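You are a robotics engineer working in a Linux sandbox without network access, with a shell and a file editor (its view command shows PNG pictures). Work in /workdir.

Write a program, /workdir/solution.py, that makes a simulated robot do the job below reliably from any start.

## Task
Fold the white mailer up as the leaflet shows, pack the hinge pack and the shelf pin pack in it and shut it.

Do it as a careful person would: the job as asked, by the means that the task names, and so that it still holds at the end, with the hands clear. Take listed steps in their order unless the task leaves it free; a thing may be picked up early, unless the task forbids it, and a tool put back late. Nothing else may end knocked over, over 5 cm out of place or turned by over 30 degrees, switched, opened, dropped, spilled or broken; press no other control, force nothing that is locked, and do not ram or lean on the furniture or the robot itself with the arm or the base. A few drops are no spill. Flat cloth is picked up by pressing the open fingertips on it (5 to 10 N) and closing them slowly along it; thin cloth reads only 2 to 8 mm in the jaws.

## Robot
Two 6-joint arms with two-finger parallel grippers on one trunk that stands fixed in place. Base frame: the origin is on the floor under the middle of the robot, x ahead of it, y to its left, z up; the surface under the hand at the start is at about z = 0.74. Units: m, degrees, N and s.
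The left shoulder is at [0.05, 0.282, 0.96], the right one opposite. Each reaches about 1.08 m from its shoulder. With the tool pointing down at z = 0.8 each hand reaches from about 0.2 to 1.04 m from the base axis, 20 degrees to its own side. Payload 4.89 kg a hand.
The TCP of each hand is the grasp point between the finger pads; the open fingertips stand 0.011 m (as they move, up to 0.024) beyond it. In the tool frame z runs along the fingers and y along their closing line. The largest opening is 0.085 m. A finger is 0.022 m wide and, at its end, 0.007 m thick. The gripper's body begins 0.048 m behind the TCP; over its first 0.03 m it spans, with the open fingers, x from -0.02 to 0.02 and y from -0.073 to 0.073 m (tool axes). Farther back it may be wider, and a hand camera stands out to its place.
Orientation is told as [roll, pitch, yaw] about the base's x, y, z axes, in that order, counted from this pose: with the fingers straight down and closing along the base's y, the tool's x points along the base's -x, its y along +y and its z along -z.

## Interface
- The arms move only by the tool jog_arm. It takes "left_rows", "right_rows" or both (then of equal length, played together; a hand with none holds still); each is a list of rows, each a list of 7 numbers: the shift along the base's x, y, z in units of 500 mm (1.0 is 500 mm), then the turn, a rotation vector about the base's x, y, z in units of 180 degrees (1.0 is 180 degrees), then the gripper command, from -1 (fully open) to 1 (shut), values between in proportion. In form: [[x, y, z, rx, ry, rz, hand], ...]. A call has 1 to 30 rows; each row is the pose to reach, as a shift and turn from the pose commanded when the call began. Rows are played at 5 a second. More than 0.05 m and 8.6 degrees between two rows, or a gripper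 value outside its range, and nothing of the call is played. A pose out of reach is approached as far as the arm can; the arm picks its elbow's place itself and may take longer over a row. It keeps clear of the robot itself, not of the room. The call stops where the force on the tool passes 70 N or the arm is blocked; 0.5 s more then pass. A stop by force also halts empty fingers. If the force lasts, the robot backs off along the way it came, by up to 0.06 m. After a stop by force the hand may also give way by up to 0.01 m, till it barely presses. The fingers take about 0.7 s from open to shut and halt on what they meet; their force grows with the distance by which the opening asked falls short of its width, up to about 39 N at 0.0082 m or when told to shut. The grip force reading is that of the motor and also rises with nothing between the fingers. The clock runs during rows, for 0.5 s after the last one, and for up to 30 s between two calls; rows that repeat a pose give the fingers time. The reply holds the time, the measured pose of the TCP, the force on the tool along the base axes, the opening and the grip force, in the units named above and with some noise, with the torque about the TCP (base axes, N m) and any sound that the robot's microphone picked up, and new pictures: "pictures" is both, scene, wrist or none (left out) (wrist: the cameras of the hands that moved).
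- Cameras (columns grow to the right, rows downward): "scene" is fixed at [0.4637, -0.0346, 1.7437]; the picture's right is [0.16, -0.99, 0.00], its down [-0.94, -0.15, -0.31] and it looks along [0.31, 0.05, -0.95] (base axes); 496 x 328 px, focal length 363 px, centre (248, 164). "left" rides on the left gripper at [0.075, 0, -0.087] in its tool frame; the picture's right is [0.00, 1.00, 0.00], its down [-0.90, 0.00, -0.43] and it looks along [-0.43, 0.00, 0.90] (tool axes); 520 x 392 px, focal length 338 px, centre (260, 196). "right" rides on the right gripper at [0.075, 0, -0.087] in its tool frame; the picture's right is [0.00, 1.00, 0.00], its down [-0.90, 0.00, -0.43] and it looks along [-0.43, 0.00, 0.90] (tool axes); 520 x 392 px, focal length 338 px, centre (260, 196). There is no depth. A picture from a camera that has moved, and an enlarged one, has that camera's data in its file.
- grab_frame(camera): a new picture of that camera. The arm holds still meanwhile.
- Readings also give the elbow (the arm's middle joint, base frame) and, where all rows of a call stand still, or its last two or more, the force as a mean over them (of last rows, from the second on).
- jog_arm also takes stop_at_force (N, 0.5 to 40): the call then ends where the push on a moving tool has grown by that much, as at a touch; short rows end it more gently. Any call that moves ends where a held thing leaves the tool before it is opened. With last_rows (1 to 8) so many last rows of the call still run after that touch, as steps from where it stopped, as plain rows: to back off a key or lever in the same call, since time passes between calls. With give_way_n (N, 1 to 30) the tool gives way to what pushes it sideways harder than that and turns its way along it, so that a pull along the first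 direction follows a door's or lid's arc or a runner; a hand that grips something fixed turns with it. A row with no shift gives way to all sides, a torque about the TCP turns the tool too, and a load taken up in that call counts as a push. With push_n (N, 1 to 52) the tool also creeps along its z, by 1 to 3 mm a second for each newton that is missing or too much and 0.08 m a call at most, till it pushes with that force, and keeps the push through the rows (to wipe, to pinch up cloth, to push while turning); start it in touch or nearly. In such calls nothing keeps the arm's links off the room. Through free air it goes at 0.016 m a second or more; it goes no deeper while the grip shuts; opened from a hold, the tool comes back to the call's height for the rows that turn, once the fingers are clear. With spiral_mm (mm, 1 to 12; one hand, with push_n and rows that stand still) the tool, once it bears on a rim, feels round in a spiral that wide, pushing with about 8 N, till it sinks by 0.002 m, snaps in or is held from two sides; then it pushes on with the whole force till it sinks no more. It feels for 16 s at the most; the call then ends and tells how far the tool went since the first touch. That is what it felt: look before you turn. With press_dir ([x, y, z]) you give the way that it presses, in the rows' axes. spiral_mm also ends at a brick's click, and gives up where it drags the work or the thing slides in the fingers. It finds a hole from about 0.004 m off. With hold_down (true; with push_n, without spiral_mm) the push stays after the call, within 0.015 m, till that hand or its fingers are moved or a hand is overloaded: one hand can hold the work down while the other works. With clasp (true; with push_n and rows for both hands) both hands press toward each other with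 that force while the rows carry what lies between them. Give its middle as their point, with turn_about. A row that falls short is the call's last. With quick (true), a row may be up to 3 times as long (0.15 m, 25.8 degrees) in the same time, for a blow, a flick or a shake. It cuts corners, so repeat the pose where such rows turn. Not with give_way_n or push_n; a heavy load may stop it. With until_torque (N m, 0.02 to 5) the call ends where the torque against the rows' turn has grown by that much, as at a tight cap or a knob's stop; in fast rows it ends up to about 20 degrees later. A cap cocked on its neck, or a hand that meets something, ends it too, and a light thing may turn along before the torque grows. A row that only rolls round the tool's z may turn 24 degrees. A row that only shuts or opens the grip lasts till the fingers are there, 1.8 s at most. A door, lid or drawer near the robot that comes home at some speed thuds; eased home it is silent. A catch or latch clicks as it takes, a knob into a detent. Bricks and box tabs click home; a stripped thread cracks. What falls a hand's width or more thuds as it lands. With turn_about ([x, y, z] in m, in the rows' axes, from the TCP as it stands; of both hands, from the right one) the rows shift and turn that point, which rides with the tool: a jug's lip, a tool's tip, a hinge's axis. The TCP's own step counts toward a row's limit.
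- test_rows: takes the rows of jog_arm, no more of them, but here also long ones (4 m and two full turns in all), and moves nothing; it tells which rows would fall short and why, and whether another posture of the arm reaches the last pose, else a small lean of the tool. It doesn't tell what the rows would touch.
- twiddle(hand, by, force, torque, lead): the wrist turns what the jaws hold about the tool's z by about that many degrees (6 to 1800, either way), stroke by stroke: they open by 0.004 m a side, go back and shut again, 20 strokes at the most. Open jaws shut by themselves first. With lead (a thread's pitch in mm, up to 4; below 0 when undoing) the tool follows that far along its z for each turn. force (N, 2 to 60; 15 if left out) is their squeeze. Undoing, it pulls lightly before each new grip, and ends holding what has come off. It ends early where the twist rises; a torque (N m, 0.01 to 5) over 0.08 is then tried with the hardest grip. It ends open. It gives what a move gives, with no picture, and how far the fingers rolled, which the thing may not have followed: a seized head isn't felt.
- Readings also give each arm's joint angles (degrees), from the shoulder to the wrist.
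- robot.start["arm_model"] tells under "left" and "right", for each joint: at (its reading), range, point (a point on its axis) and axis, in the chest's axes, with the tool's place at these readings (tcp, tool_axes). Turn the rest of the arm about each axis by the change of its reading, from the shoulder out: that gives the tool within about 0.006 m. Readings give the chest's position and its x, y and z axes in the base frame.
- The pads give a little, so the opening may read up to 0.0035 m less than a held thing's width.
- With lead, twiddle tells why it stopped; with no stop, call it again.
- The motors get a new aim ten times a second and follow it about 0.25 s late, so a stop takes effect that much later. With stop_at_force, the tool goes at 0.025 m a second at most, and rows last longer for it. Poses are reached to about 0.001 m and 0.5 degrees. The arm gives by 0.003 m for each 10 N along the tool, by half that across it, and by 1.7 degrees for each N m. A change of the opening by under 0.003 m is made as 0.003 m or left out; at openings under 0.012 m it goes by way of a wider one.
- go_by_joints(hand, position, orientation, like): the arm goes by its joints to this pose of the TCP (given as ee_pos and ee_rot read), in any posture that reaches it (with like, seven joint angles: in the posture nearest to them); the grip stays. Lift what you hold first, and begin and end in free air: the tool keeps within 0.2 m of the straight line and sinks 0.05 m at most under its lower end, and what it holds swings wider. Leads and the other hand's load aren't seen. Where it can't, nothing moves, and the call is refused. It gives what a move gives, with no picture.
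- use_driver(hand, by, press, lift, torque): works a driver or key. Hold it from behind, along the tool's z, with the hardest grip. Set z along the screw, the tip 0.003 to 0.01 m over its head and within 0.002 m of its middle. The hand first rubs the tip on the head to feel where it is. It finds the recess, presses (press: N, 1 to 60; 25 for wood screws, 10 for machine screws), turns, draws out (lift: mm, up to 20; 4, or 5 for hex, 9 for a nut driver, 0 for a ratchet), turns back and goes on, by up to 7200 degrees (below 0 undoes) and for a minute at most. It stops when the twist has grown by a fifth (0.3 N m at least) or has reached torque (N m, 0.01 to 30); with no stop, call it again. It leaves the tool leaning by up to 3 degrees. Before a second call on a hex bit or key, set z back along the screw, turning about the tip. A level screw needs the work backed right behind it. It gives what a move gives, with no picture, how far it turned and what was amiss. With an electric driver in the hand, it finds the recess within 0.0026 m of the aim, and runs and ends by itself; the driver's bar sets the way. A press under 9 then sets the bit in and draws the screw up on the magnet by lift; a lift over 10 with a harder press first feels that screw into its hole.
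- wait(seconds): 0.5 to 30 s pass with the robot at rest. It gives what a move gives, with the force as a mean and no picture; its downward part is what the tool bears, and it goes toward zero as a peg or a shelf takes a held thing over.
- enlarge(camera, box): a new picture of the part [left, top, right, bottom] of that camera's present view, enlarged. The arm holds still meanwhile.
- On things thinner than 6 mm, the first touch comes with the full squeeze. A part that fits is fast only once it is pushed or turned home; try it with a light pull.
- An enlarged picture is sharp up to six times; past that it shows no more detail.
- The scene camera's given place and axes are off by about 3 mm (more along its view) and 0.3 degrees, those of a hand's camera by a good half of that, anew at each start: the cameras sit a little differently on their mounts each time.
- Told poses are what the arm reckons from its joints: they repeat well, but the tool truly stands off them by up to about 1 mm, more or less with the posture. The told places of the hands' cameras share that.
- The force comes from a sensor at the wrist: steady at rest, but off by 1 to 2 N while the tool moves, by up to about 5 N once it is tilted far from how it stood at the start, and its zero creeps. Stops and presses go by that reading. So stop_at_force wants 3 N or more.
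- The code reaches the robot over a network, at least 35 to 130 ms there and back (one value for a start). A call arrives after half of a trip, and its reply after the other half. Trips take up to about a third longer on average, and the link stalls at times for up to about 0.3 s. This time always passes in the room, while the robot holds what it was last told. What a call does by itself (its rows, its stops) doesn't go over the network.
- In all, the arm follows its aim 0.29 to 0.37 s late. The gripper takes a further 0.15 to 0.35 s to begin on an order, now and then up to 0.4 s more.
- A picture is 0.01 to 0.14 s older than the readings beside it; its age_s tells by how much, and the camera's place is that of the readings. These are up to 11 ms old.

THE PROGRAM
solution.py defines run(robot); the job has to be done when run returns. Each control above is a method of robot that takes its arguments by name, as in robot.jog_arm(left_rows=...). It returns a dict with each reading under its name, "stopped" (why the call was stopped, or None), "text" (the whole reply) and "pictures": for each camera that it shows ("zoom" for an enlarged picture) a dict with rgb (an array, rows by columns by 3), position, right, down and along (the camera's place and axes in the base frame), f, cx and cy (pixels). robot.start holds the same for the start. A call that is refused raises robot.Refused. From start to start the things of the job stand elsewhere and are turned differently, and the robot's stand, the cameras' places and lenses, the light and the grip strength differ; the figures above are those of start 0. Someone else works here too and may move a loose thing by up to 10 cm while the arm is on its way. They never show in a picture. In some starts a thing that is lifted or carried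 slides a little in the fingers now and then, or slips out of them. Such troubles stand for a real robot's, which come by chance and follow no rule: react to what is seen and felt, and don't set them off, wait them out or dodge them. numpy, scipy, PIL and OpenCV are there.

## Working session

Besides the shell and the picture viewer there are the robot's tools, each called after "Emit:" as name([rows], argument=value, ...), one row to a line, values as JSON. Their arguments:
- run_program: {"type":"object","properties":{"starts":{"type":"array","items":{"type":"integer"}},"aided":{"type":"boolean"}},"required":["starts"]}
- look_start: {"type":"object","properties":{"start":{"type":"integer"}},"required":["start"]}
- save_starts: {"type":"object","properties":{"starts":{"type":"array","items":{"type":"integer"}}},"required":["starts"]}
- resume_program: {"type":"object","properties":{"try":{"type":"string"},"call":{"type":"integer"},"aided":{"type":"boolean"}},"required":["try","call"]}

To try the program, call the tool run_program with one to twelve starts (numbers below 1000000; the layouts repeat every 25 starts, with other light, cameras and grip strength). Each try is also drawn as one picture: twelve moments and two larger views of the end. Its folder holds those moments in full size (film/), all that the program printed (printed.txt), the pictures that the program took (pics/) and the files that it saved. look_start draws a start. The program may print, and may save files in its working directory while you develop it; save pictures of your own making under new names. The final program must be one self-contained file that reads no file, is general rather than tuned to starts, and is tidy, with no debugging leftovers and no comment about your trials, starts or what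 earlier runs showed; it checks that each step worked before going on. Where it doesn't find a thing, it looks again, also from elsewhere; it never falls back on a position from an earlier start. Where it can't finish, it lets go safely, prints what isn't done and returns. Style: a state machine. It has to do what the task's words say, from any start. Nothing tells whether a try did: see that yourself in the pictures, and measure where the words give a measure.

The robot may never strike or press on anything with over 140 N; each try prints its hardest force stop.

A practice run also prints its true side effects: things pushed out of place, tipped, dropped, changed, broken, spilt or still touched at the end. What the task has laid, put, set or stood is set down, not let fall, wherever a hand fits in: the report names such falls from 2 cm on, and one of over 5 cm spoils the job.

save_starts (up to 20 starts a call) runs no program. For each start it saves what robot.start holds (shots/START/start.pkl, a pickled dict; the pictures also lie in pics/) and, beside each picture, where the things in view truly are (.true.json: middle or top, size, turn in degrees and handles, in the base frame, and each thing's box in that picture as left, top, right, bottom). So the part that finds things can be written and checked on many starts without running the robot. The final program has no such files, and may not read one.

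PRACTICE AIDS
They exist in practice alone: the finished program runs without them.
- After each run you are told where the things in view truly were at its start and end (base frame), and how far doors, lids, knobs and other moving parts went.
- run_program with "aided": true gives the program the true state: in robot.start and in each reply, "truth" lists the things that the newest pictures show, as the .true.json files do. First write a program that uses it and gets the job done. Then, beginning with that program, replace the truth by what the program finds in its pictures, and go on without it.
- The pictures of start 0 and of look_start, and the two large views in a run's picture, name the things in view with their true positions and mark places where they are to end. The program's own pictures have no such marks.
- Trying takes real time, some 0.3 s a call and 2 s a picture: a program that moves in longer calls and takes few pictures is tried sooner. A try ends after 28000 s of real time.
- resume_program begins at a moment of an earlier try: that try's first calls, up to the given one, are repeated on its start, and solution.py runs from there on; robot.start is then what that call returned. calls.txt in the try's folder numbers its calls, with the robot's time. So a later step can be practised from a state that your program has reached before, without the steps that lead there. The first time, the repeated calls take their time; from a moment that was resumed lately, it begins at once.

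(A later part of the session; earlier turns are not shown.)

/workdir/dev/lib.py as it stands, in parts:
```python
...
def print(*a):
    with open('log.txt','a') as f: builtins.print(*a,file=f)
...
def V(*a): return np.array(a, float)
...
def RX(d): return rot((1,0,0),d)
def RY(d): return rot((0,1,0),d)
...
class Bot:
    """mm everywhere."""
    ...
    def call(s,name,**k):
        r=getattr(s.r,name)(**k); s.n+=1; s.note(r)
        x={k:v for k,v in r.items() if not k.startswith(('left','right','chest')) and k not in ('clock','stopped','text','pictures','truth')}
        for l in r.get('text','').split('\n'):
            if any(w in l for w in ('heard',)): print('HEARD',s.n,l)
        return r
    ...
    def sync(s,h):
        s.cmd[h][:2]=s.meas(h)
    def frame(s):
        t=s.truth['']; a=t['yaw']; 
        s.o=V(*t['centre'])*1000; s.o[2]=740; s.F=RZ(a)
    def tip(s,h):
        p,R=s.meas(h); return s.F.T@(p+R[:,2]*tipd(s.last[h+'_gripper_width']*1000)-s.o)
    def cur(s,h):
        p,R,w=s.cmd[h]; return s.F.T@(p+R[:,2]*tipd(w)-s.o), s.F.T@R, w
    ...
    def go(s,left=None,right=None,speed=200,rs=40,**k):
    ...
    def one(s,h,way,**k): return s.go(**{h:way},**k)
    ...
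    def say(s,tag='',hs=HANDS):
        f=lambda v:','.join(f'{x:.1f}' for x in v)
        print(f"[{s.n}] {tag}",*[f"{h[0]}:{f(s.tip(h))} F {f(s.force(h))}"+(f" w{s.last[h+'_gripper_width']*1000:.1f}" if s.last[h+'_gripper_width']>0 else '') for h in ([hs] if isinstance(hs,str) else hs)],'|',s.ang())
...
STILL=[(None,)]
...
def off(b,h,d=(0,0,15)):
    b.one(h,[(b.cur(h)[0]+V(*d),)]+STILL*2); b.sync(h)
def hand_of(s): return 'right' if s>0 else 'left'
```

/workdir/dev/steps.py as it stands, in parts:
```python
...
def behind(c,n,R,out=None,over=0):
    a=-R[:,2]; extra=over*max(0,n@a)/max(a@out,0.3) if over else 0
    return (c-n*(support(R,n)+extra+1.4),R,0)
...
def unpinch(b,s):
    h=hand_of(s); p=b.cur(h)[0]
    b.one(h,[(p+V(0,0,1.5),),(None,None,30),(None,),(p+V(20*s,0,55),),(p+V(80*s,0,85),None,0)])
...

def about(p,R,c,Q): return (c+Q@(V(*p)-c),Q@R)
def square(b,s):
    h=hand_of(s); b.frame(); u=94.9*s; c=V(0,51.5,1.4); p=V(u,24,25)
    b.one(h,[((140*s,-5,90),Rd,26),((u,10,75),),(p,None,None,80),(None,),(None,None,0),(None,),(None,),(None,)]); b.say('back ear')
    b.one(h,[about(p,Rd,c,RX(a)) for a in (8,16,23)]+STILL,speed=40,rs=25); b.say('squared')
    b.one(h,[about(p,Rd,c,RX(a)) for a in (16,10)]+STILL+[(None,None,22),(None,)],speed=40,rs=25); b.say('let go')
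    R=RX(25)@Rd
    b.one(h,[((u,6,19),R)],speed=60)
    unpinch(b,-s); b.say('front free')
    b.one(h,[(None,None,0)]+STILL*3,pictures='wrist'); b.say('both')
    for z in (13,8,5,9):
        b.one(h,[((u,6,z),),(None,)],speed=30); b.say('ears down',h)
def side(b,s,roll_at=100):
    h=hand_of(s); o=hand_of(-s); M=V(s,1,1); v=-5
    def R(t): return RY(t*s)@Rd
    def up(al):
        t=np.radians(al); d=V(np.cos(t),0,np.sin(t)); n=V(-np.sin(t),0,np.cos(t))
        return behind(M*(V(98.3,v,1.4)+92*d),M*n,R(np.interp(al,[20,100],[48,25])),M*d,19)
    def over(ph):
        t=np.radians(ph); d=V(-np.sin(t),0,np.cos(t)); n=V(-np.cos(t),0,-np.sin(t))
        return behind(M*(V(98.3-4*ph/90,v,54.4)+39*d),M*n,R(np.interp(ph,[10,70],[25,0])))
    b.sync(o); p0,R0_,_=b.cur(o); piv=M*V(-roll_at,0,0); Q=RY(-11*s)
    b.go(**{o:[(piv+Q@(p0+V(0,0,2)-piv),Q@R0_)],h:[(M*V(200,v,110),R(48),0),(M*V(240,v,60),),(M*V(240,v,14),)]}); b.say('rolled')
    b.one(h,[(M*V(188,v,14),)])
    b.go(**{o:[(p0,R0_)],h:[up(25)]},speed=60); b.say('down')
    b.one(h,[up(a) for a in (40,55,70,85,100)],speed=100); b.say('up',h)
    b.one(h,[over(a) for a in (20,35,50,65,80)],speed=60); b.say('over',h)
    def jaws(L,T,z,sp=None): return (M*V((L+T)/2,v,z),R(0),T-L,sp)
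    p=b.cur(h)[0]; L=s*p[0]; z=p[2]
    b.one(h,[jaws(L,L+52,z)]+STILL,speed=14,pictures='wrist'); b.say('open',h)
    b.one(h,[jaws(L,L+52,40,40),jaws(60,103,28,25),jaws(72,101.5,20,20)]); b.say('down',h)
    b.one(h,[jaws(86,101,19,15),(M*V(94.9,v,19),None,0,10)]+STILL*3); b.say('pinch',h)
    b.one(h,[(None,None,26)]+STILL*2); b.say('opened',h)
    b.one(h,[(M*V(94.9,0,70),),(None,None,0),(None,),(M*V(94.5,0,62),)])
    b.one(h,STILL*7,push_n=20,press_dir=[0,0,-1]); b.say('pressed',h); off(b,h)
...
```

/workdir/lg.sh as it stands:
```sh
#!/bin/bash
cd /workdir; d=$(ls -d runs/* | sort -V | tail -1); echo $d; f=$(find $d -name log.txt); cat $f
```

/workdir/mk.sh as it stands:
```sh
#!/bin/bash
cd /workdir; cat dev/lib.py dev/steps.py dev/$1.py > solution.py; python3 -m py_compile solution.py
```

```bash
cd /workdir && python3 - <<'E'
s=open('dev/steps.py').read()
s=s[:s.index('def about(')]
s+='''
def about(p,R,c,Q): return (c+Q@(V(*p)-c),Q@R)
def square(b,s):
    h=hand_of(s); b.frame(); R=RX(30)@Rd; u=94.9*s
    b.one(h,[((140*s,-20,90),R,26),((u,-18,75),),((u,11,27),None,None,80),(None,),(None,None,0)]+STILL*3,pictures='wrist'); b.say('ears gripped')
    b.one(h,[((u,9,14),),((u,5,2),),((u,4.5,-4),)]+STILL*3,speed=15); b.say('ears down')
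    p=b.tip(h); b.one(h,[((u,4.5,p[2]-1),)]+STILL); b.say('relaxed')
    unpinch(b,-s); b.say('front free')
def side(b,s,roll_at=100):
    h=hand_of(s); o=hand_of(-s); M=V(s,1,1); v=-5
    def R(t,f=0): return RY(t*s)@RX(f)@Rd
    def up(al):
        t=np.radians(al); d=V(np.cos(t),0,np.sin(t)); n=V(-np.sin(t),0,np.cos(t))
        return behind(M*(V(98.3,v,1.4)+92*d),M*n,R(np.interp(al,[20,100],[48,25])),M*d,19)
    def over(ph):
        t=np.radians(ph); d=V(-np.sin(t),0,np.cos(t)); n=V(-np.cos(t),0,-np.sin(t))
        return behind(M*(V(98.3-4*ph/90,v+20*ph/80,54.4)+39*d),M*n,R(np.interp(ph,[10,70],[25,0]),np.interp(ph,[10,80],[0,45])))
    b.sync(o); p0,R0_,_=b.cur(o); piv=M*V(-roll_at,0,0); Q=RY(-11*s)
    b.go(**{o:[(piv+Q@(p0+V(0,0,2)-piv),Q@R0_)],h:[(M*V(200,v,110),R(48),0),(M*V(240,v,60),),(M*V(240,v,14),)]}); b.say('rolled')
    b.one(h,[(M*V(188,v,14),)])
    b.go(**{o:[(p0,R0_)],h:[up(25)]},speed=60); b.say('down')
    b.one(h,[up(a) for a in (40,55,70,85,100)],speed=100); b.say('up',h)
    b.one(h,[over(a) for a in (20,35,50,65,80)],speed=60); b.say('over',h)
    def jaws(L,T,z,sp=None): return (M*V((L+T)/2,np.interp(z,[30,60],[26,15]),z),R(0,45),T-L,sp)
    p=b.cur(h)[0]; L=s*p[0]; z=p[2]
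    b.one(h,[jaws(L,L+52,z)]+STILL,speed=14,pictures='wrist'); b.say('open',h)
    b.one(h,[jaws(L,L+52,47,40),jaws(60,103,35,25),jaws(72,101.5,28,20)]); b.say('down',h)
    b.one(h,[jaws(86,101,26,15)]+STILL); b.say('near',h)
    b.one(h,[(M*V(94.9,26,26),None,10.4,10)]+STILL*3); b.say('pinch',h)
    for n in (4,10,20):
        b.one(h,STILL*7,push_n=n,press_dir=[0,0,-1]); b.say(f'pressed {n}',h)
    off(b,h,(0,0,6)); b.say('off',h)
    b.one(h,[(None,None,26)]+STILL*2); b.say('opened',h)
'''
open('dev/steps.py','w').write(s)
E
cat > dev/e17.py <<'E'
def run(robot):
    b=Bot(robot)
    square(b,-1); b.frame(); side(b,1)
E
./mk.sh e17
```

```text
(no output)
```

Emit:
resume_program(try="runs/025_start5", call=62, aided=true)

```text
start 5: the program ran to its end; ended at 190 s after 18 calls; force stops 0; side effects: mailer left front ear is still touched; mailer left back ear is still touched; picture: runs/031_start5/film.png
truly, at the start (base frame, m): white mailer middle [0.695, -0.064, 0.741], turned -121.0 degrees; hinge pack middle [0.735, 0.212, 0.749], turned -102.0 degrees; white mailer inside top [0.699, -0.066, 0.743], turned -121.0 degrees; shelf pin pack middle [0.933, -0.343, 0.749], turned 149.0 degrees; white mailer right lid wing middle [0.774, -0.235, 0.741], turned to 0.0 degrees (shut 90.0, open 0.0); white mailer right back ear middle [0.701, -0.204, 0.741], turned to 0.0 degrees (shut 90.0, open 0.0); white mailer right inner wall middle [0.601, -0.221, 0.741], turned to 0.0 degrees (shut 90.0, open 0.0); white mailer right wall top middle [0.615, -0.197, 0.741], turned to 0.0 degrees (shut 90.0, open 0.0); white mailer left front ear middle [0.69, 0.076, 0.741], turned to -0.0 degrees (shut 90.0, open 0.0); white mailer right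 outer wall middle [0.631, -0.171, 0.741], turned to -0.0 degrees (shut 90.0, open 0.0); white mailer front wall middle [0.629, -0.024, 0.741], turned to 0.0 degrees (shut 90.0, open 0.0); white mailer lid middle [0.828, -0.144, 0.741], turned to -0.0 degrees (shut 90.0, open 0.0); white mailer right front ear middle [0.569, -0.125, 0.741], turned to -0.0 degrees (shut 90.0, open 0.0); white mailer left outer wall middle [0.76, 0.043, 0.741], turned to -0.0 degrees (shut 90.0, open 0.0); white mailer back wall middle [0.762, -0.104, 0.741], turned to -0.0 degrees (shut 90.0, open 0.0); white mailer tuck flap middle [0.89, -0.181, 0.741], turned to -0.0 degrees (shut 90.0, open 0.0)
truly, at the end (base frame, m): white mailer middle [0.657, -0.005, 0.742], turned -93.0 degrees; hinge pack middle [0.737, 0.234, 0.749], turned -109.0 degrees; white mailer inside top [0.661, -0.005, 0.743], turned -93.0 degrees; shelf pin pack middle [0.933, -0.343, 0.749], turned 149.0 degrees; white mailer right outer wall middle [0.652, -0.103, 0.769], turned to 89.8 degrees (shut 90.0, open 0.0); white mailer right wall top middle [0.652, -0.1, 0.796], turned to 69.8 degrees (shut 90.0, open 0.0); white mailer left front ear middle [0.633, 0.091, 0.766], turned to 89.6 degrees (shut 90.0, open 0.0); white mailer left back ear middle [0.691, 0.088, 0.766], turned to 89.6 degrees (shut 90.0, open 0.0); white mailer right front ear middle [0.624, -0.099, 0.766], turned to 89.5 degrees (shut 90.0, open 0.0); white mailer left outer wall middle [0.663, 0.12, 0.742], turned to 1.0 degrees (shut 90.0, open 0.0); white mailer left wall top middle [0.665, 0.15, 0.742], turned to 1.2 degrees (shut 90.0, open 0.0); white mailer right lid wing middle [0.702, -0.113, 0.846], turned to -0.3 degrees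 (shut 90.0, open 0.0); white mailer left lid wing middle [0.712, 0.099, 0.845], turned to 0.5 degrees (shut 90.0, open 0.0); white mailer left inner wall middle [0.666, 0.179, 0.744], turned to 0.5 degrees (shut 90.0, open 0.0); white mailer back wall middle [0.708, -0.008, 0.768], turned to 90.9 degrees (shut 90.0, open 0.0); white mailer front wall middle [0.606, -0.002, 0.768], turned to 91.5 degrees (shut 90.0, open 0.0)
truly, parts that move: white mailer right lid wing turns from 90 (shut) to 0 (open) degrees: 0 at the start, -0.3 to 0.9 on the way, -0.3 at the end; white mailer right back ear turns from 90 (shut) to 0 (open) degrees: 0 at the start, 0 to 90.6 on the way, 90.5 at the end; white mailer right inner wall turns from 90 (shut) to 0 (open) degrees: 0 at the start, 0 to 108.5 on the way, 108.5 at the end; white mailer right wall top turns from 90 (shut) to 0 (open) degrees: 0 at the start, 0 to 99 on the way, 69.8 at the end; white mailer left front ear turns from 90 (shut) to 0 (open) degrees: -0 at the start, -0 to 91.2 on the way, 89.6 at the end; white mailer right outer wall turns from 90 (shut) to 0 (open) degrees: -0 at the start, -0 to 90.5 on the way, 89.8 at the end; white mailer front wall turns from 90 (shut) to 0 (open) degrees: 0 at the start, 0 to 92.8 on the way, 91.5 at the end; white mailer lid turns from 90 (shut) to 0 (open) degrees: -0 at the start, -0 to 0.4 on the way, 0.4 at the end
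```

```bash
cd /workdir && ./lg.sh
```

```text
runs/031_start5
[1] ears gripped l:-95.8,11.2,27.0 F -0.3,-1.0,-1.0 w3.3 r:28.4,-51.6,25.3 F -1.1,0.8,2.1 w3.0 | bw=71 fw=90 lbe=90 lfe=90 llw=0 rbe=91 rfe=92 @0,0,2 y-93
[2] ears down l:-94.3,6.0,10.3 F -2.6,-3.9,26.9 w3.3 r:28.3,-51.3,25.3 F -1.9,5.8,0.1 w3.7 | bw=91 fw=93 lbe=91 lfe=91 llw=0 low=1 rbe=90 rfe=92 @0,-1,1 y-94
[3] relaxed l:-95.1,5.5,11.0 F -0.6,0.5,4.3 w3.3 r:28.2,-52.1,25.7 F -1.0,1.1,2.6 w3.3 | bw=91 fw=92 lbe=90 lfe=90 llw=0 low=1 rbe=90 rfe=92 @0,-1,2 y-94
[4] front free l:-95.3,5.0,10.5 F -1.6,-1.4,2.7 w3.0 r:108.1,-51.8,109.4 F -1.0,1.3,-1.2 | bw=91 fw=92 lbe=90 lfe=90 llw=0 low=1 rbe=90 rfe=92 rlw=1 @0,-1,1 y-93
[5] rolled l:-97.4,6.0,12.2 F -0.0,-1.0,-0.8 w3.3 r:239.4,-4.9,13.0 F 0.0,1.6,-0.4 | bw=91 fw=92 lbe=90 lfe=90 liw=0 llw=0 low=9 lwt=1 rfe=92 @-2,-0,21 y-93 tilt 11
[7] down l:-95.3,5.9,10.5 F -1.9,-0.6,2.1 w3.3 r:186.9,-5.0,26.4 F 0.5,1.9,-2.1 | bw=91 fw=92 lbe=90 lfe=90 liw=0 llw=0 low=1 lwt=1 rbe=90 rfe=92 riw=8 row=18 @0,0,3 y-93 tilt 1
[8] up r:89.3,-5.4,92.3 F 2.1,1.0,-0.8 | fw=92 lbe=90 lfe=90 liw=0 llw=0 low=1 lwt=1 rbe=90 rfe=92 riw=9 row=90 @0,-1,3 y-93 tilt 1
[9] over r:58.2,14.4,71.0 F 1.0,-1.3,4.1 | lbe=90 lfe=90 liw=0 llw=0 low=1 lwt=1 rbe=90 rfe=92 riw=14 row=90 @-1,1,1 y-93
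[10] open r:83.2,14.9,70.8 F -1.3,-0.9,3.1 w52.5 | lbe=90 lfe=90 liw=0 llw=0 low=1 lwt=1 rfe=92 riw=10 row=86 rwt=77 @-1,1,2 y-93
[11] down r:86.3,25.3,27.6 F -1.8,-2.8,3.6 w29.6 | bw=91 lbe=90 lfe=90 liw=0 llw=0 low=1 lwt=1 rfe=91 riw=51 row=90 rwt=99 @-0,1,1 y-92
[12] near r:91.8,25.4,25.9 F -4.9,-3.4,3.9 w19.6 | bw=91 lbe=89 lfe=89 liw=0 llw=0 low=1 lwt=1 rfe=89 riw=78 row=89 rwt=87 @1,1,1 y-92
[13] pinch r:94.1,25.4,26.2 F -1.4,-1.7,4.3 w14.1 | bw=91 lbe=89 lfe=89 liw=0 llw=0 low=1 lwt=1 rfe=89 riw=100 row=90 rwt=73 @1,1,1 y-92
[14] pressed 4 r:94.2,25.3,26.2 F -0.7,-2.1,5.0 w13.7 | bw=91 lbe=89 lfe=89 liw=0 llw=0 low=1 lwt=1 rfe=90 riw=102 row=90 rwt=72 @1,1,1 y-92
[15] pressed 10 r:94.2,25.3,26.3 F -0.9,-1.8,11.1 w13.3 | bw=91 lbe=89 lfe=89 liw=0 llw=0 low=1 lwt=1 rfe=90 riw=103 row=90 rwt=71 @1,1,1 y-92
[16] pressed 20 r:94.4,25.5,23.6 F 0.2,-2.8,17.0 w13.7 | bw=91 lbe=89 lfe=89 liw=0 llw=0 low=1 lwt=1 rfe=90 riw=103 row=90 rwt=71 @1,1,1 y-92
[17] off r:94.7,25.5,23.4 F 0.1,-1.7,6.9 w12.9 | bw=91 lbe=89 lfe=89 liw=0 llw=0 low=1 lwt=1 rfe=90 riw=105 row=90 rwt=70 @1,1,1 y-92
[18] opened r:94.7,26.0,21.9 F -0.7,-1.8,2.3 w25.9 | bw=91 lbe=90 lfe=90 liw=0 llw=0 low=1 lwt=1 rfe=90 riw=108 row=90 rwt=70 @0,0,2 y-93
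```

```bash
cd /workdir && cat > dev/e18.py <<'E'
def run(robot):
    b=Bot(robot); b.call('grab_frame',camera='right'); b.frame(); h='right'; b.say()
    for n in (4,10,20,28):
        b.one(h,STILL*7,push_n=n,press_dir=[0,0,-1]); b.say(f'pressed {n}',h); print(b.last['right_torque'])
    off(b,h,(0,0,10)); b.say('off',h)
E
./mk.sh e18
```

```text
(no output)
```

Emit:
resume_program(try="runs/031_start5", call=80, aided=true)

```text
start 5: the program ran to its end; ended at 200 s after 6 calls; force stops 0; side effects: mailer left front ear is still touched; mailer left back ear is still touched; mailer right roll is still touched; picture: runs/032_start5/film.png
truly, at the start (base frame, m): white mailer middle [0.695, -0.064, 0.741], turned -121.0 degrees; hinge pack middle [0.735, 0.212, 0.749], turned -102.0 degrees; white mailer inside top [0.699, -0.066, 0.743], turned -121.0 degrees; shelf pin pack middle [0.933, -0.343, 0.749], turned 149.0 degrees; white mailer right lid wing middle [0.774, -0.235, 0.741], turned to 0.0 degrees (shut 90.0, open 0.0); white mailer right back ear middle [0.701, -0.204, 0.741], turned to 0.0 degrees (shut 90.0, open 0.0); white mailer right inner wall middle [0.601, -0.221, 0.741], turned to 0.0 degrees (shut 90.0, open 0.0); white mailer right wall top middle [0.615, -0.197, 0.741], turned to 0.0 degrees (shut 90.0, open 0.0); white mailer left front ear middle [0.69, 0.076, 0.741], turned to -0.0 degrees (shut 90.0, open 0.0); white mailer right outer wall middle [0.631, -0.171, 0.741], turned to -0.0 degrees (shut 90.0, open 0.0); white mailer front wall middle [0.629, -0.024, 0.741], turned to 0.0 degrees (shut 90.0, open 0.0); white mailer lid middle [0.828, -0.144, 0.741], turned to -0.0 degrees (shut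 90.0, open 0.0); white mailer right front ear middle [0.569, -0.125, 0.741], turned to -0.0 degrees (shut 90.0, open 0.0); white mailer left outer wall middle [0.76, 0.043, 0.741], turned to -0.0 degrees (shut 90.0, open 0.0); white mailer back wall middle [0.762, -0.104, 0.741], turned to -0.0 degrees (shut 90.0, open 0.0); white mailer tuck flap middle [0.89, -0.181, 0.741], turned to -0.0 degrees (shut 90.0, open 0.0)
truly, at the end (base frame, m): white mailer middle [0.657, -0.005, 0.741], turned -93.0 degrees; hinge pack middle [0.737, 0.234, 0.749], turned -109.0 degrees; white mailer inside top [0.661, -0.005, 0.743], turned -93.0 degrees; shelf pin pack middle [0.933, -0.343, 0.749], turned 149.0 degrees; white mailer right inner wall middle [0.652, -0.096, 0.771], turned to 107.1 degrees (shut 90.0, open 0.0); white mailer right outer wall middle [0.652, -0.103, 0.768], turned to 89.7 degrees (shut 90.0, open 0.0); white mailer right back ear middle [0.681, -0.101, 0.766], turned to 89.5 degrees (shut 90.0, open 0.0); white mailer left front ear middle [0.633, 0.092, 0.766], turned to 89.8 degrees (shut 90.0, open 0.0); white mailer right wall top middle [0.652, -0.1, 0.796], turned to 70.5 degrees (shut 90.0, open 0.0); white mailer left back ear middle [0.691, 0.089, 0.766], turned to 89.8 degrees (shut 90.0, open 0.0); white mailer right front ear middle [0.623, -0.098, 0.766], turned to 89.5 degrees (shut 90.0, open 0.0); white mailer left outer wall middle [0.663, 0.12, 0.742], turned to 0.9 degrees (shut 90.0, open 0.0); white mailer left wall top middle [0.665, 0.15, 0.743], turned to 1.2 degrees (shut 90.0, open 0.0); white mailer right lid wing middle [0.701, -0.113, 0.845], turned to -0.3 degrees (shut 90.0, open 0.0); white mailer left lid wing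 middle [0.712, 0.099, 0.845], turned to 0.5 degrees (shut 90.0, open 0.0); white mailer left inner wall middle [0.666, 0.179, 0.744], turned to 0.5 degrees (shut 90.0, open 0.0)
truly, parts that move: white mailer right lid wing turns from 90 (shut) to 0 (open) degrees: 0 at the start, -0.3 to 0.9 on the way, -0.3 at the end; white mailer right back ear turns from 90 (shut) to 0 (open) degrees: 0 at the start, 0 to 90.6 on the way, 89.5 at the end; white mailer right inner wall turns from 90 (shut) to 0 (open) degrees: 0 at the start, 0 to 108.5 on the way, 107.1 at the end; white mailer right wall top turns from 90 (shut) to 0 (open) degrees: 0 at the start, 0 to 99 on the way, 70.5 at the end; white mailer left front ear turns from 90 (shut) to 0 (open) degrees: -0 at the start, -0 to 91.2 on the way, 89.8 at the end; white mailer right outer wall turns from 90 (shut) to 0 (open) degrees: -0 at the start, -0 to 90.5 on the way, 89.7 at the end; white mailer front wall turns from 90 (shut) to 0 (open) degrees: 0 at the start, 0 to 92.8 on the way, 92 at the end; white mailer lid turns from 90 (shut) to 0 (open) degrees: -0 at the start, -0 to 0.4 on the way, 0.4 at the end
```

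```bash
cd /workdir && ./lg.sh
```

```text
runs/032_start5
[1]  l:-95.5,5.8,10.8 F -0.4,-0.0,2.2 w3.3 r:94.9,26.1,21.9 F -0.7,-1.8,2.3 w25.9 | lbe=90 lfe=90 liw=0 llw=0 low=1 lwt=1 rbe=90 rfe=90 riw=108 row=90 rwt=70 @0,0,2 y-93
[2] pressed 4 r:94.6,26.1,19.2 F -0.3,-1.6,2.0 w25.9 | lbe=90 lfe=90 liw=0 llw=0 low=1 lwt=1 rbe=90 rfe=90 riw=108 row=90 rwt=70 @0,0,2 y-93
[0.04, 0.09, -0.06]
[3] pressed 10 r:94.5,25.5,15.0 F 0.5,-1.1,9.5 w25.9 | lbe=90 lfe=90 liw=0 llw=0 low=1 lwt=1 rbe=90 rfe=90 riw=108 row=90 rwt=70 @0,0,1 y-93
[0.09, 0.45, -0.03]
[4] pressed 20 r:94.2,25.4,13.7 F 1.3,-1.5,21.1 w25.9 | lbe=90 lfe=90 liw=0 llw=0 low=1 lwt=1 rbe=90 rfe=90 riw=107 row=90 rwt=71 @0,0,1 y-93
[0.14, 0.9, 0.0]
[5] pressed 28 r:94.2,25.1,13.3 F -0.7,-1.0,29.4 w25.9 | lbe=90 lfe=90 liw=0 llw=0 low=1 lwt=1 rbe=90 rfe=90 riw=107 row=90 rwt=71 @0,0,1 y-93
[0.09, 1.25, -0.07]
[6] off r:94.5,25.5,14.8 F 0.2,1.0,8.5 w25.9 | lbe=90 lfe=90 liw=0 llw=0 low=1 lwt=1 rbe=90 rfe=90 riw=107 row=90 rwt=70 @0,0,1 y-93
```

```bash
cd /workdir && python3 - <<'E'
s=open('dev/steps.py').read()
i=s.index("    b.one(h,[jaws(86,101,26,15)]+STILL)")
s=s[:i]+'''    b.one(h,[jaws(82,101,20,15),(M*V(94.9,26,17.5),None,0,10)]+STILL*3); b.say('pinch',h)
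    b.one(h,[(M*V(94.9,26,7),None,0,15)]+STILL*2); b.say('pushed',h)
    b.one(h,[(None,None,20)]+STILL*2); b.say('opened',h)
    b.one(h,[(M*V(94.9,26,3),None,None,15)]+STILL*2); b.say('pushed',h)
    b.one(h,[(M*V(94.9,26,25),None,26,40)]); b.say('off',h)
def take_side(b,s):
    h=hand_of(s); o=hand_of(-s)
    b.one(h,[((94.9*s,15,25),),(None,None,0)]+STILL*3)
    b.sync(o); p=b.cur(o)[0]
    b.one(o,[(None,None,26),(None,),(p+V(0,-30,60),),(p+V(-60*s,-30,95),None,0)]); b.say('swapped')
'''
s=s.replace("[0,45])))","[0,48])))").replace("R(0,45)","R(0,48)")
open('dev/steps.py','w').write(s)
E
cat > dev/e17.py <<'E'
def run(robot):
    b=Bot(robot); b.frame(); side(b,1); take_side(b,1); b.frame(); side(b,-1)
    b.one('left',[((-95,-10,90),),((-150,-20,120),)],pictures='both'); b.say()
E
./mk.sh e17
```

```text
(no output)
```

Emit:
resume_program(try="runs/031_start5", call=67, aided=true)

```text
start 5: the program ran to its end; ended at 180 s after 8 calls; force stops 0; side effects: mailer left front ear is still touched; mailer left back ear is still touched; mailer right side is still touched; mailer right inner is still touched; picture: runs/033_start5/film.png
truly, at the start (base frame, m): white mailer middle [0.695, -0.064, 0.741], turned -121.0 degrees; hinge pack middle [0.735, 0.212, 0.749], turned -102.0 degrees; white mailer inside top [0.699, -0.066, 0.743], turned -121.0 degrees; shelf pin pack middle [0.933, -0.343, 0.749], turned 149.0 degrees; white mailer right lid wing middle [0.774, -0.235, 0.741], turned to 0.0 degrees (shut 90.0, open 0.0); white mailer right back ear middle [0.701, -0.204, 0.741], turned to 0.0 degrees (shut 90.0, open 0.0); white mailer right inner wall middle [0.601, -0.221, 0.741], turned to 0.0 degrees (shut 90.0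, open 0.0); white mailer right wall top middle [0.615, -0.197, 0.741], turned to 0.0 degrees (shut 90.0, open 0.0); white mailer left front ear middle [0.69, 0.076, 0.741], turned to -0.0 degrees (shut 90.0, open 0.0); white mailer right outer wall middle [0.631, -0.171, 0.741], turned to -0.0 degrees (shut 90.0, open 0.0); white mailer front wall middle [0.629, -0.024, 0.741], turned to 0.0 degrees (shut 90.0, open 0.0); white mailer lid middle [0.828, -0.144, 0.741], turned to -0.0 degrees (shut 90.0, open 0.0); white mailer right front ear middle [0.569, -0.125, 0.741], turned to -0.0 degrees (shut 90.0, open 0.0); white mailer left outer wall middle [0.76, 0.043, 0.741], turned to -0.0 degrees (shut 90.0, open 0.0); white mailer back wall middle [0.762, -0.104, 0.741], turned to -0.0 degrees (shut 90.0, open 0.0); white mailer tuck flap middle [0.89, -0.181, 0.741], turned to -0.0 degrees (shut 90.0, open 0.0)
truly, at the end (base frame, m): white mailer middle [0.661, 0.031, 0.743], turned -85.0 degrees; hinge pack middle [0.74, 0.247, 0.749], turned -121.0 degrees; white mailer inside top [0.665, 0.031, 0.744], turned -85.0 degrees; shelf pin pack middle [0.933, -0.343, 0.749], turned 149.0 degrees; white mailer right wall top middle [0.673, -0.097, 0.784], turned to 100.0 degrees (shut 90.0, open 0.0); white mailer right inner wall middle [0.671, -0.07, 0.793], turned to 12.1 degrees (shut 90.0, open 0.0); white mailer left front ear middle [0.621, 0.11, 0.769], turned to 123.9 degrees (shut 90.0, open 0.0); white mailer right outer wall middle [0.672, -0.084, 0.762], turned to 51.3 degrees (shut 90.0, open 0.0); white mailer left back ear middle [0.693, 0.112, 0.77], turned to 139.1 degrees (shut 90.0, open 0.0); white mailer right front ear middle [0.641, -0.066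, 0.766], turned to 92.3 degrees (shut 90.0, open 0.0); white mailer right back ear middle [0.702, -0.064, 0.768], turned to 82.4 degrees (shut 90.0, open 0.0); white mailer left outer wall middle [0.649, 0.155, 0.746], turned to 4.2 degrees (shut 90.0, open 0.0); white mailer front wall middle [0.61, 0.026, 0.769], turned to 90.8 degrees (shut 90.0, open 0.0); white mailer back wall middle [0.715, 0.036, 0.769], turned to 85.3 degrees (shut 90.0, open 0.0); white mailer right lid wing middle [0.731, -0.07, 0.845], turned to -1.4 degrees (shut 90.0, open 0.0); white mailer left wall top middle [0.647, 0.185, 0.749], turned to 0.8 degrees (shut 90.0, open 0.0)
truly, parts that move: white mailer right lid wing turns from 90 (shut) to 0 (open) degrees: 0 at the start, -1.4 to 0.9 on the way, -1.4 at the end; white mailer right back ear turns from 90 (shut) to 0 (open) degrees: 0 at the start, 0 to 104.1 on the way, 82.4 at the end; white mailer right inner wall turns from 90 (shut) to 0 (open) degrees: 0 at the start, 0 to 12.1 on the way, 12.1 at the end; white mailer right wall top turns from 90 (shut) to 0 (open) degrees: 0 at the start, 0 to 100.6 on the way, 100 at the end; white mailer left front ear turns from 90 (shut) to 0 (open) degrees: -0 at the start, -0 to 125.7 on the way, 123.9 at the end; white mailer right outer wall turns from 90 (shut) to 0 (open) degrees: -0 at the start, -0 to 91 on the way, 51.3 at the end; white mailer front wall turns from 90 (shut) to 0 (open) degrees: 0 at the start, 0 to 92.8 on the way, 90.8 at the end; white mailer lid turns from 90 (shut) to 0 (open) degrees: -0 at the start, -0 to 0.4 on the way, 0.4 at the end
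```

```bash
cd /workdir && ./lg.sh; sed -n 62,70p runs/031_start5/calls.txt
```

```text
runs/033_start5
[1] rolled l:-98.4,6.2,15.3 F -0.6,-1.9,-0.2 w3.3 r:240.1,-5.6,14.6 F -0.1,2.2,-0.7 | bw=91 fw=92 lbe=90 lfe=90 liw=2 llw=0 low=17 lwt=3 @-7,-0,42 y-93 tilt 21
[3] down l:-95.9,5.7,12.1 F -2.6,-0.6,-0.9 w3.0 r:188.3,-5.7,28.0 F 1.4,1.9,-0.7 | bw=91 fw=92 lbe=90 lfe=90 liw=1 llw=0 low=10 lwt=1 rfe=92 riw=4 row=7 rwt=4 @-1,-1,21 y-93 tilt 11
[4] up r:89.5,-5.2,93.7 F 0.7,1.4,-0.2 | lbe=91 lfe=91 liw=1 llw=0 low=10 lwt=1 rbe=90 rfe=92 riw=3 row=90 rwt=4 @-2,-1,21 y-94 tilt 11
[5] over r:59.0,14.6,73.7 F 2.2,-0.7,5.8 | bw=90 fw=91 lbe=140 lfe=125 low=4 lwt=1 rbe=104 rfe=104 riw=7 rlw=-1 row=91 rwt=38 @-35,5,1 y-83
[6] open r:83.4,14.3,74.0 F 0.4,-2.3,5.1 w52.5 | bw=88 fw=90 lbe=140 lfe=126 low=4 lwt=1 rbe=95 rfe=95 riw=7 rlw=-1 row=91 rwt=39 @-35,5,1 y-83
[7] down r:82.1,26.8,46.7 F -8.0,2.2,37.2 w36.3 | bw=84 fw=90 lbe=138 lfe=125 low=4 lwt=1 rbe=83 rfe=92 riw=6 rlw=-1 row=59 rwt=101 @-35,3,2 y-85
SHORT 8 10  .3421, -0.289, 1.25]
right joints allow a turn about the tool's z of: [150.0, -190.0]
chest position: [-0.001, 0.0002, 0.96]
chest axes: [[1.0, 0.0, 0.001], [0.0, 1.0, -0.0004], [-0.001, 0.0004, 1.0]]
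[8]  l:-95.8,5.3,14.3 F -1.9,0.6,3.4 w4.1 r:87.8,26.8,43.9 F -13.5,4.8,52.9 w32.6 | bw=85 fw=91 lbe=139 lfe=124 low=4 lwt=1 rbe=82 rfe=92 riw=12 rlw=-1 row=51 rwt=100 @-34,2,3 y-85 tilt 1
62 143.8 s jog_arm
63 149.3 s jog_arm
64 153.4 s jog_arm
65 154.5 s jog_arm
66 157.6 s jog_arm
67 161.6 s jog_arm
68 162.7 s jog_arm
69 163.8 s jog_arm
70 166.6 s jog_arm
```

Emit:
resume_program(try="runs/031_start5", call=66, aided=true)

```text
start 5: the program ran to its end; ended at 223 s after 27 calls; force stops 0; side effects: mailer right side is still touched; mailer right inner is still touched; picture: runs/034_start5/film.png
truly, at the start (base frame, m): white mailer middle [0.695, -0.064, 0.741], turned -121.0 degrees; hinge pack middle [0.735, 0.212, 0.749], turned -102.0 degrees; white mailer inside top [0.699, -0.066, 0.743], turned -121.0 degrees; shelf pin pack middle [0.933, -0.343, 0.749], turned 149.0 degrees; white mailer right lid wing middle [0.774, -0.235, 0.741], turned to 0.0 degrees (shut 90.0, open 0.0); white mailer right back ear middle [0.701, -0.204, 0.741], turned to 0.0 degrees (shut 90.0, open 0.0); white mailer right inner wall middle [0.601, -0.221, 0.741], turned to 0.0 degrees (shut 90.0, open 0.0); white mailer right wall top middle [0.615, -0.197, 0.741], turned to 0.0 degrees (shut 90.0, open 0.0); white mailer left front ear middle [0.69, 0.076, 0.741], turned to -0.0 degrees (shut 90.0, open 0.0); white mailer right outer wall middle [0.631, -0.171, 0.741], turned to -0.0 degrees (shut 90.0, open 0.0); white mailer front wall middle [0.629, -0.024, 0.741], turned to 0.0 degrees (shut 90.0, open 0.0); white mailer lid middle [0.828, -0.144, 0.741], turned to -0.0 degrees (shut 90.0, open 0.0); white mailer right front ear middle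 [0.569, -0.125, 0.741], turned to -0.0 degrees (shut 90.0, open 0.0); white mailer left outer wall middle [0.76, 0.043, 0.741], turned to -0.0 degrees (shut 90.0, open 0.0); white mailer back wall middle [0.762, -0.104, 0.741], turned to -0.0 degrees (shut 90.0, open 0.0); white mailer tuck flap middle [0.89, -0.181, 0.741], turned to -0.0 degrees (shut 90.0, open 0.0)
truly, at the end (base frame, m): white mailer middle [0.658, -0.005, 0.742], turned -93.0 degrees; hinge pack middle [0.737, 0.234, 0.749], turned -109.0 degrees; white mailer inside top [0.662, -0.005, 0.743], turned -93.0 degrees; shelf pin pack middle [0.933, -0.343, 0.749], turned 149.0 degrees; white mailer right wall top middle [0.653, -0.1, 0.794], turned to 94.5 degrees (shut 90.0, open 0.0); white mailer right outer wall middle [0.653, -0.103, 0.768], turned to 89.6 degrees (shut 90.0, open 0.0); white mailer right front ear middle [0.624, -0.098, 0.766], turned to 89.5 degrees (shut 90.0, open 0.0); white mailer right lid wing middle [0.703, -0.113, 0.845], turned to -0.3 degrees (shut 90.0, open 0.0); white mailer left lid wing middle [0.713, 0.099, 0.845], turned to 0.5 degrees (shut 90.0, open 0.0); white mailer left wall top middle [0.663, 0.09, 0.794], turned to 94.8 degrees (shut 90.0, open 0.0); white mailer front wall middle [0.607, -0.002, 0.768], turned to 90.6 degrees (shut 90.0, open 0.0); white mailer back wall middle [0.709, -0.007, 0.768], turned to 90.6 degrees (shut 90.0, open 0.0); white mailer left front ear middle [0.634, 0.092, 0.766], turned to 89.4 degrees (shut 90.0, open 0.0); white mailer left outer wall middle [0.663, 0.094, 0.768], turned to 89.5 degrees (shut 90.0, open 0.0); white mailer lid middle [0.708, -0.007, 0.844], turned to 0.3 degrees (shut 90.0, open 0.0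); white mailer left inner wall middle [0.663, 0.087, 0.768], turned to 84.4 degrees (shut 90.0, open 0.0)
truly, parts that move: white mailer right lid wing turns from 90 (shut) to 0 (open) degrees: 0 at the start, -0.4 to 0.9 on the way, -0.3 at the end; white mailer right back ear turns from 90 (shut) to 0 (open) degrees: 0 at the start, 0 to 90.6 on the way, 89.5 at the end; white mailer right inner wall turns from 90 (shut) to 0 (open) degrees: 0 at the start, 0 to 102.4 on the way, 86 at the end; white mailer right wall top turns from 90 (shut) to 0 (open) degrees: 0 at the start, 0 to 98.5 on the way, 94.5 at the end; white mailer left front ear turns from 90 (shut) to 0 (open) degrees: -0 at the start, -0 to 91.2 on the way, 89.4 at the end; white mailer right outer wall turns from 90 (shut) to 0 (open) degrees: -0 at the start, -0 to 90.5 on the way, 89.6 at the end; white mailer front wall turns from 90 (shut) to 0 (open) degrees: 0 at the start, 0 to 92.8 on the way, 90.6 at the end; white mailer lid turns from 90 (shut) to 0 (open) degrees: -0 at the start, -0 to 0.4 on the way, 0.3 at the end
```

```bash
cd /workdir && ./lg.sh | sed 's/lbe=90 lfe=90//; s/llw=0//; s/liw=0//'
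```

```text
runs/034_start5
[1] rolled l:-97.8,5.8,12.5 F 0.1,-1.4,-0.4 w3.3 r:239.6,-4.9,14.7 F 0.0,1.9,-0.6 | bw=91 fw=92  liw=1  low=9 lwt=1 @-3,-0,21 y-93 tilt 11
[3] down l:-95.2,5.6,10.6 F -1.6,-0.3,2.0 w3.3 r:187.6,-5.2,27.9 F 0.2,1.7,-2.2 | bw=91 fw=92  liw=1  low=1 lwt=1 rfe=92 riw=8 row=19 rwt=9 @0,0,3 y-93 tilt 1
[4] up r:89.0,-5.3,93.7 F 1.7,0.9,-0.7 |  liw=1  low=1 lwt=1 rbe=90 rfe=92 riw=9 row=90 rwt=11 @0,0,2 y-93 tilt 1
[5] over r:57.8,14.7,73.2 F 0.7,-2.9,4.6 |   low=1 lwt=1 rbe=90 rfe=92 riw=13 row=90 rwt=66 @-1,1,1 y-92
[6] open r:83.9,14.5,72.8 F -0.4,-2.0,2.9 w52.5 |  liw=1  low=1 lwt=1 rbe=90 rfe=92 riw=10 row=87 rwt=73 @-1,1,1 y-92
[7] down r:86.0,25.5,29.5 F -1.7,-1.8,4.4 w29.6 |  liw=1  low=1 lwt=1 rbe=90 rfe=91 riw=51 row=90 rwt=98 @-0,1,1 y-92
[8] pinch r:91.3,25.3,25.8 F -6.9,-1.7,20.6 w17.8 |  liw=1  low=1 lwt=1 rbe=89 rfe=89 riw=88 row=89 rwt=80 @-0,1,1 y-92
[9] pushed r:91.3,25.4,24.5 F -6.6,-2.8,38.1 w17.8 |  liw=1  low=1 lwt=1 rbe=89 rfe=89 riw=88 row=89 rwt=80 @-0,1,1 y-92
[10] opened r:92.1,25.3,24.9 F -0.1,-1.5,1.4 w20.4 | lbe=91 lfe=91 liw=1  low=1 lwt=1 rbe=90 rfe=90 riw=102 row=90 rwt=77 @-1,-0,1 y-93
HEARD 11 heard: click
[11] pushed r:93.6,24.4,13.8 F -1.5,-2.4,25.9 w20.4 | lbe=91 lfe=90 liw=1  low=1 lwt=1 rbe=89 rfe=90 riw=84 row=90 rwt=95 @-1,1,1 y-93
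[12] off r:94.7,25.5,25.7 F -0.1,-1.6,1.3 w26.3 |  liw=1  low=1 lwt=1 rbe=89 rfe=90 riw=84 row=90 rwt=95 @-1,1,1 y-93
[14] swapped l:-155.5,-24.8,104.0 F -0.8,-0.3,-0.5 r:94.6,14.5,25.9 F 0.4,-2.7,4.8 w9.6 | bw=91 fw=91 lfe=90  lwt=1 rbe=90 rfe=90 riw=86 row=90 rwt=95 @-1,-0,2 y-93
[15] rolled l:-240.4,-4.5,13.0 F -1.6,-1.7,0.9 r:101.2,15.1,28.0 F -0.7,-1.4,1.0 w9.6 | bw=91 fw=91 liw=1 low=1 lwt=1 rbe=89 rfe=90 riw=86 row=90 rwt=95 @3,1,22 y-93 tilt 11
[17] down l:-187.4,-4.3,25.7 F -2.1,-2.0,-0.7 r:96.0,14.8,26.0 F 1.2,-1.1,2.3 w9.6 | bw=91 fw=91 lfe=90 liw=8 low=17 lwt=9 rbe=90 rfe=90 riw=86 row=90 rwt=95 @-0,1,3 y-93 tilt 1
[18] up l:-89.3,-3.9,91.5 F -3.9,-1.7,0.3 |  liw=9  low=90 lwt=11 rbe=90 rfe=90 riw=86 row=90 rwt=95 @1,1,4 y-93 tilt 1
[19] over l:-58.1,15.6,71.0 F -1.6,-1.0,1.1 |  liw=11  low=90 lwt=71 rbe=90 rfe=90 riw=86 row=90 rwt=95 @1,1,2 y-93
[20] open l:-84.2,15.2,70.5 F -0.9,-0.9,-0.1 w52.9 |  liw=9  low=86 lwt=78 rfe=90 riw=86 row=90 rwt=95 @1,1,2 y-93
[21] down l:-86.4,26.3,27.1 F -0.3,-0.6,1.4 w29.6 | bw=91 lbe=89 lfe=89 liw=53  low=89 lwt=98 rfe=89 riw=86 row=90 rwt=95 @1,2,2 y-93
[22] pinch l:-94.6,26.3,21.2 F -0.3,-2.5,9.7 w9.2 | bw=91  liw=107  low=90 lwt=74 rfe=89 riw=86 row=90 rwt=94 @1,2,2 y-93
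HEARD 23 heard: click
[23] pushed l:-94.5,26.6,20.4 F -1.5,-4.1,31.0 w9.6 | bw=91  liw=100  low=90 lwt=81 rfe=89 riw=86 row=90 rwt=94 @1,1,2 y-93
[24] opened l:-94.6,26.3,20.6 F -0.2,0.5,-0.8 w20.4 | bw=91 lbe=89 lfe=89 liw=98  low=90 lwt=81 rfe=90 riw=86 row=90 rwt=94 @1,1,2 y-93
[25] pushed l:-93.9,24.6,13.7 F -1.6,-4.9,26.9 w20.4 | bw=91  liw=84  low=90 lwt=95 rfe=89 riw=86 row=90 rwt=94 @1,1,2 y-93
[26] off l:-94.8,26.0,23.4 F -1.4,-0.5,-1.8 w26.3 | bw=91 lbe=89 lfe=89 liw=84  low=90 lwt=95 rfe=90 riw=86 row=90 rwt=94 @1,1,2 y-93
[27]  l:-149.8,-19.0,118.5 F -1.4,-0.3,-1.4 w26.3 r:96.0,14.7,26.1 F -0.1,-1.0,2.3 w9.6 | bw=91 fw=91 lfe=89  low=90 lwt=95 rfe=90 riw=86 row=90 rwt=94 @1,1,2 y-93
```

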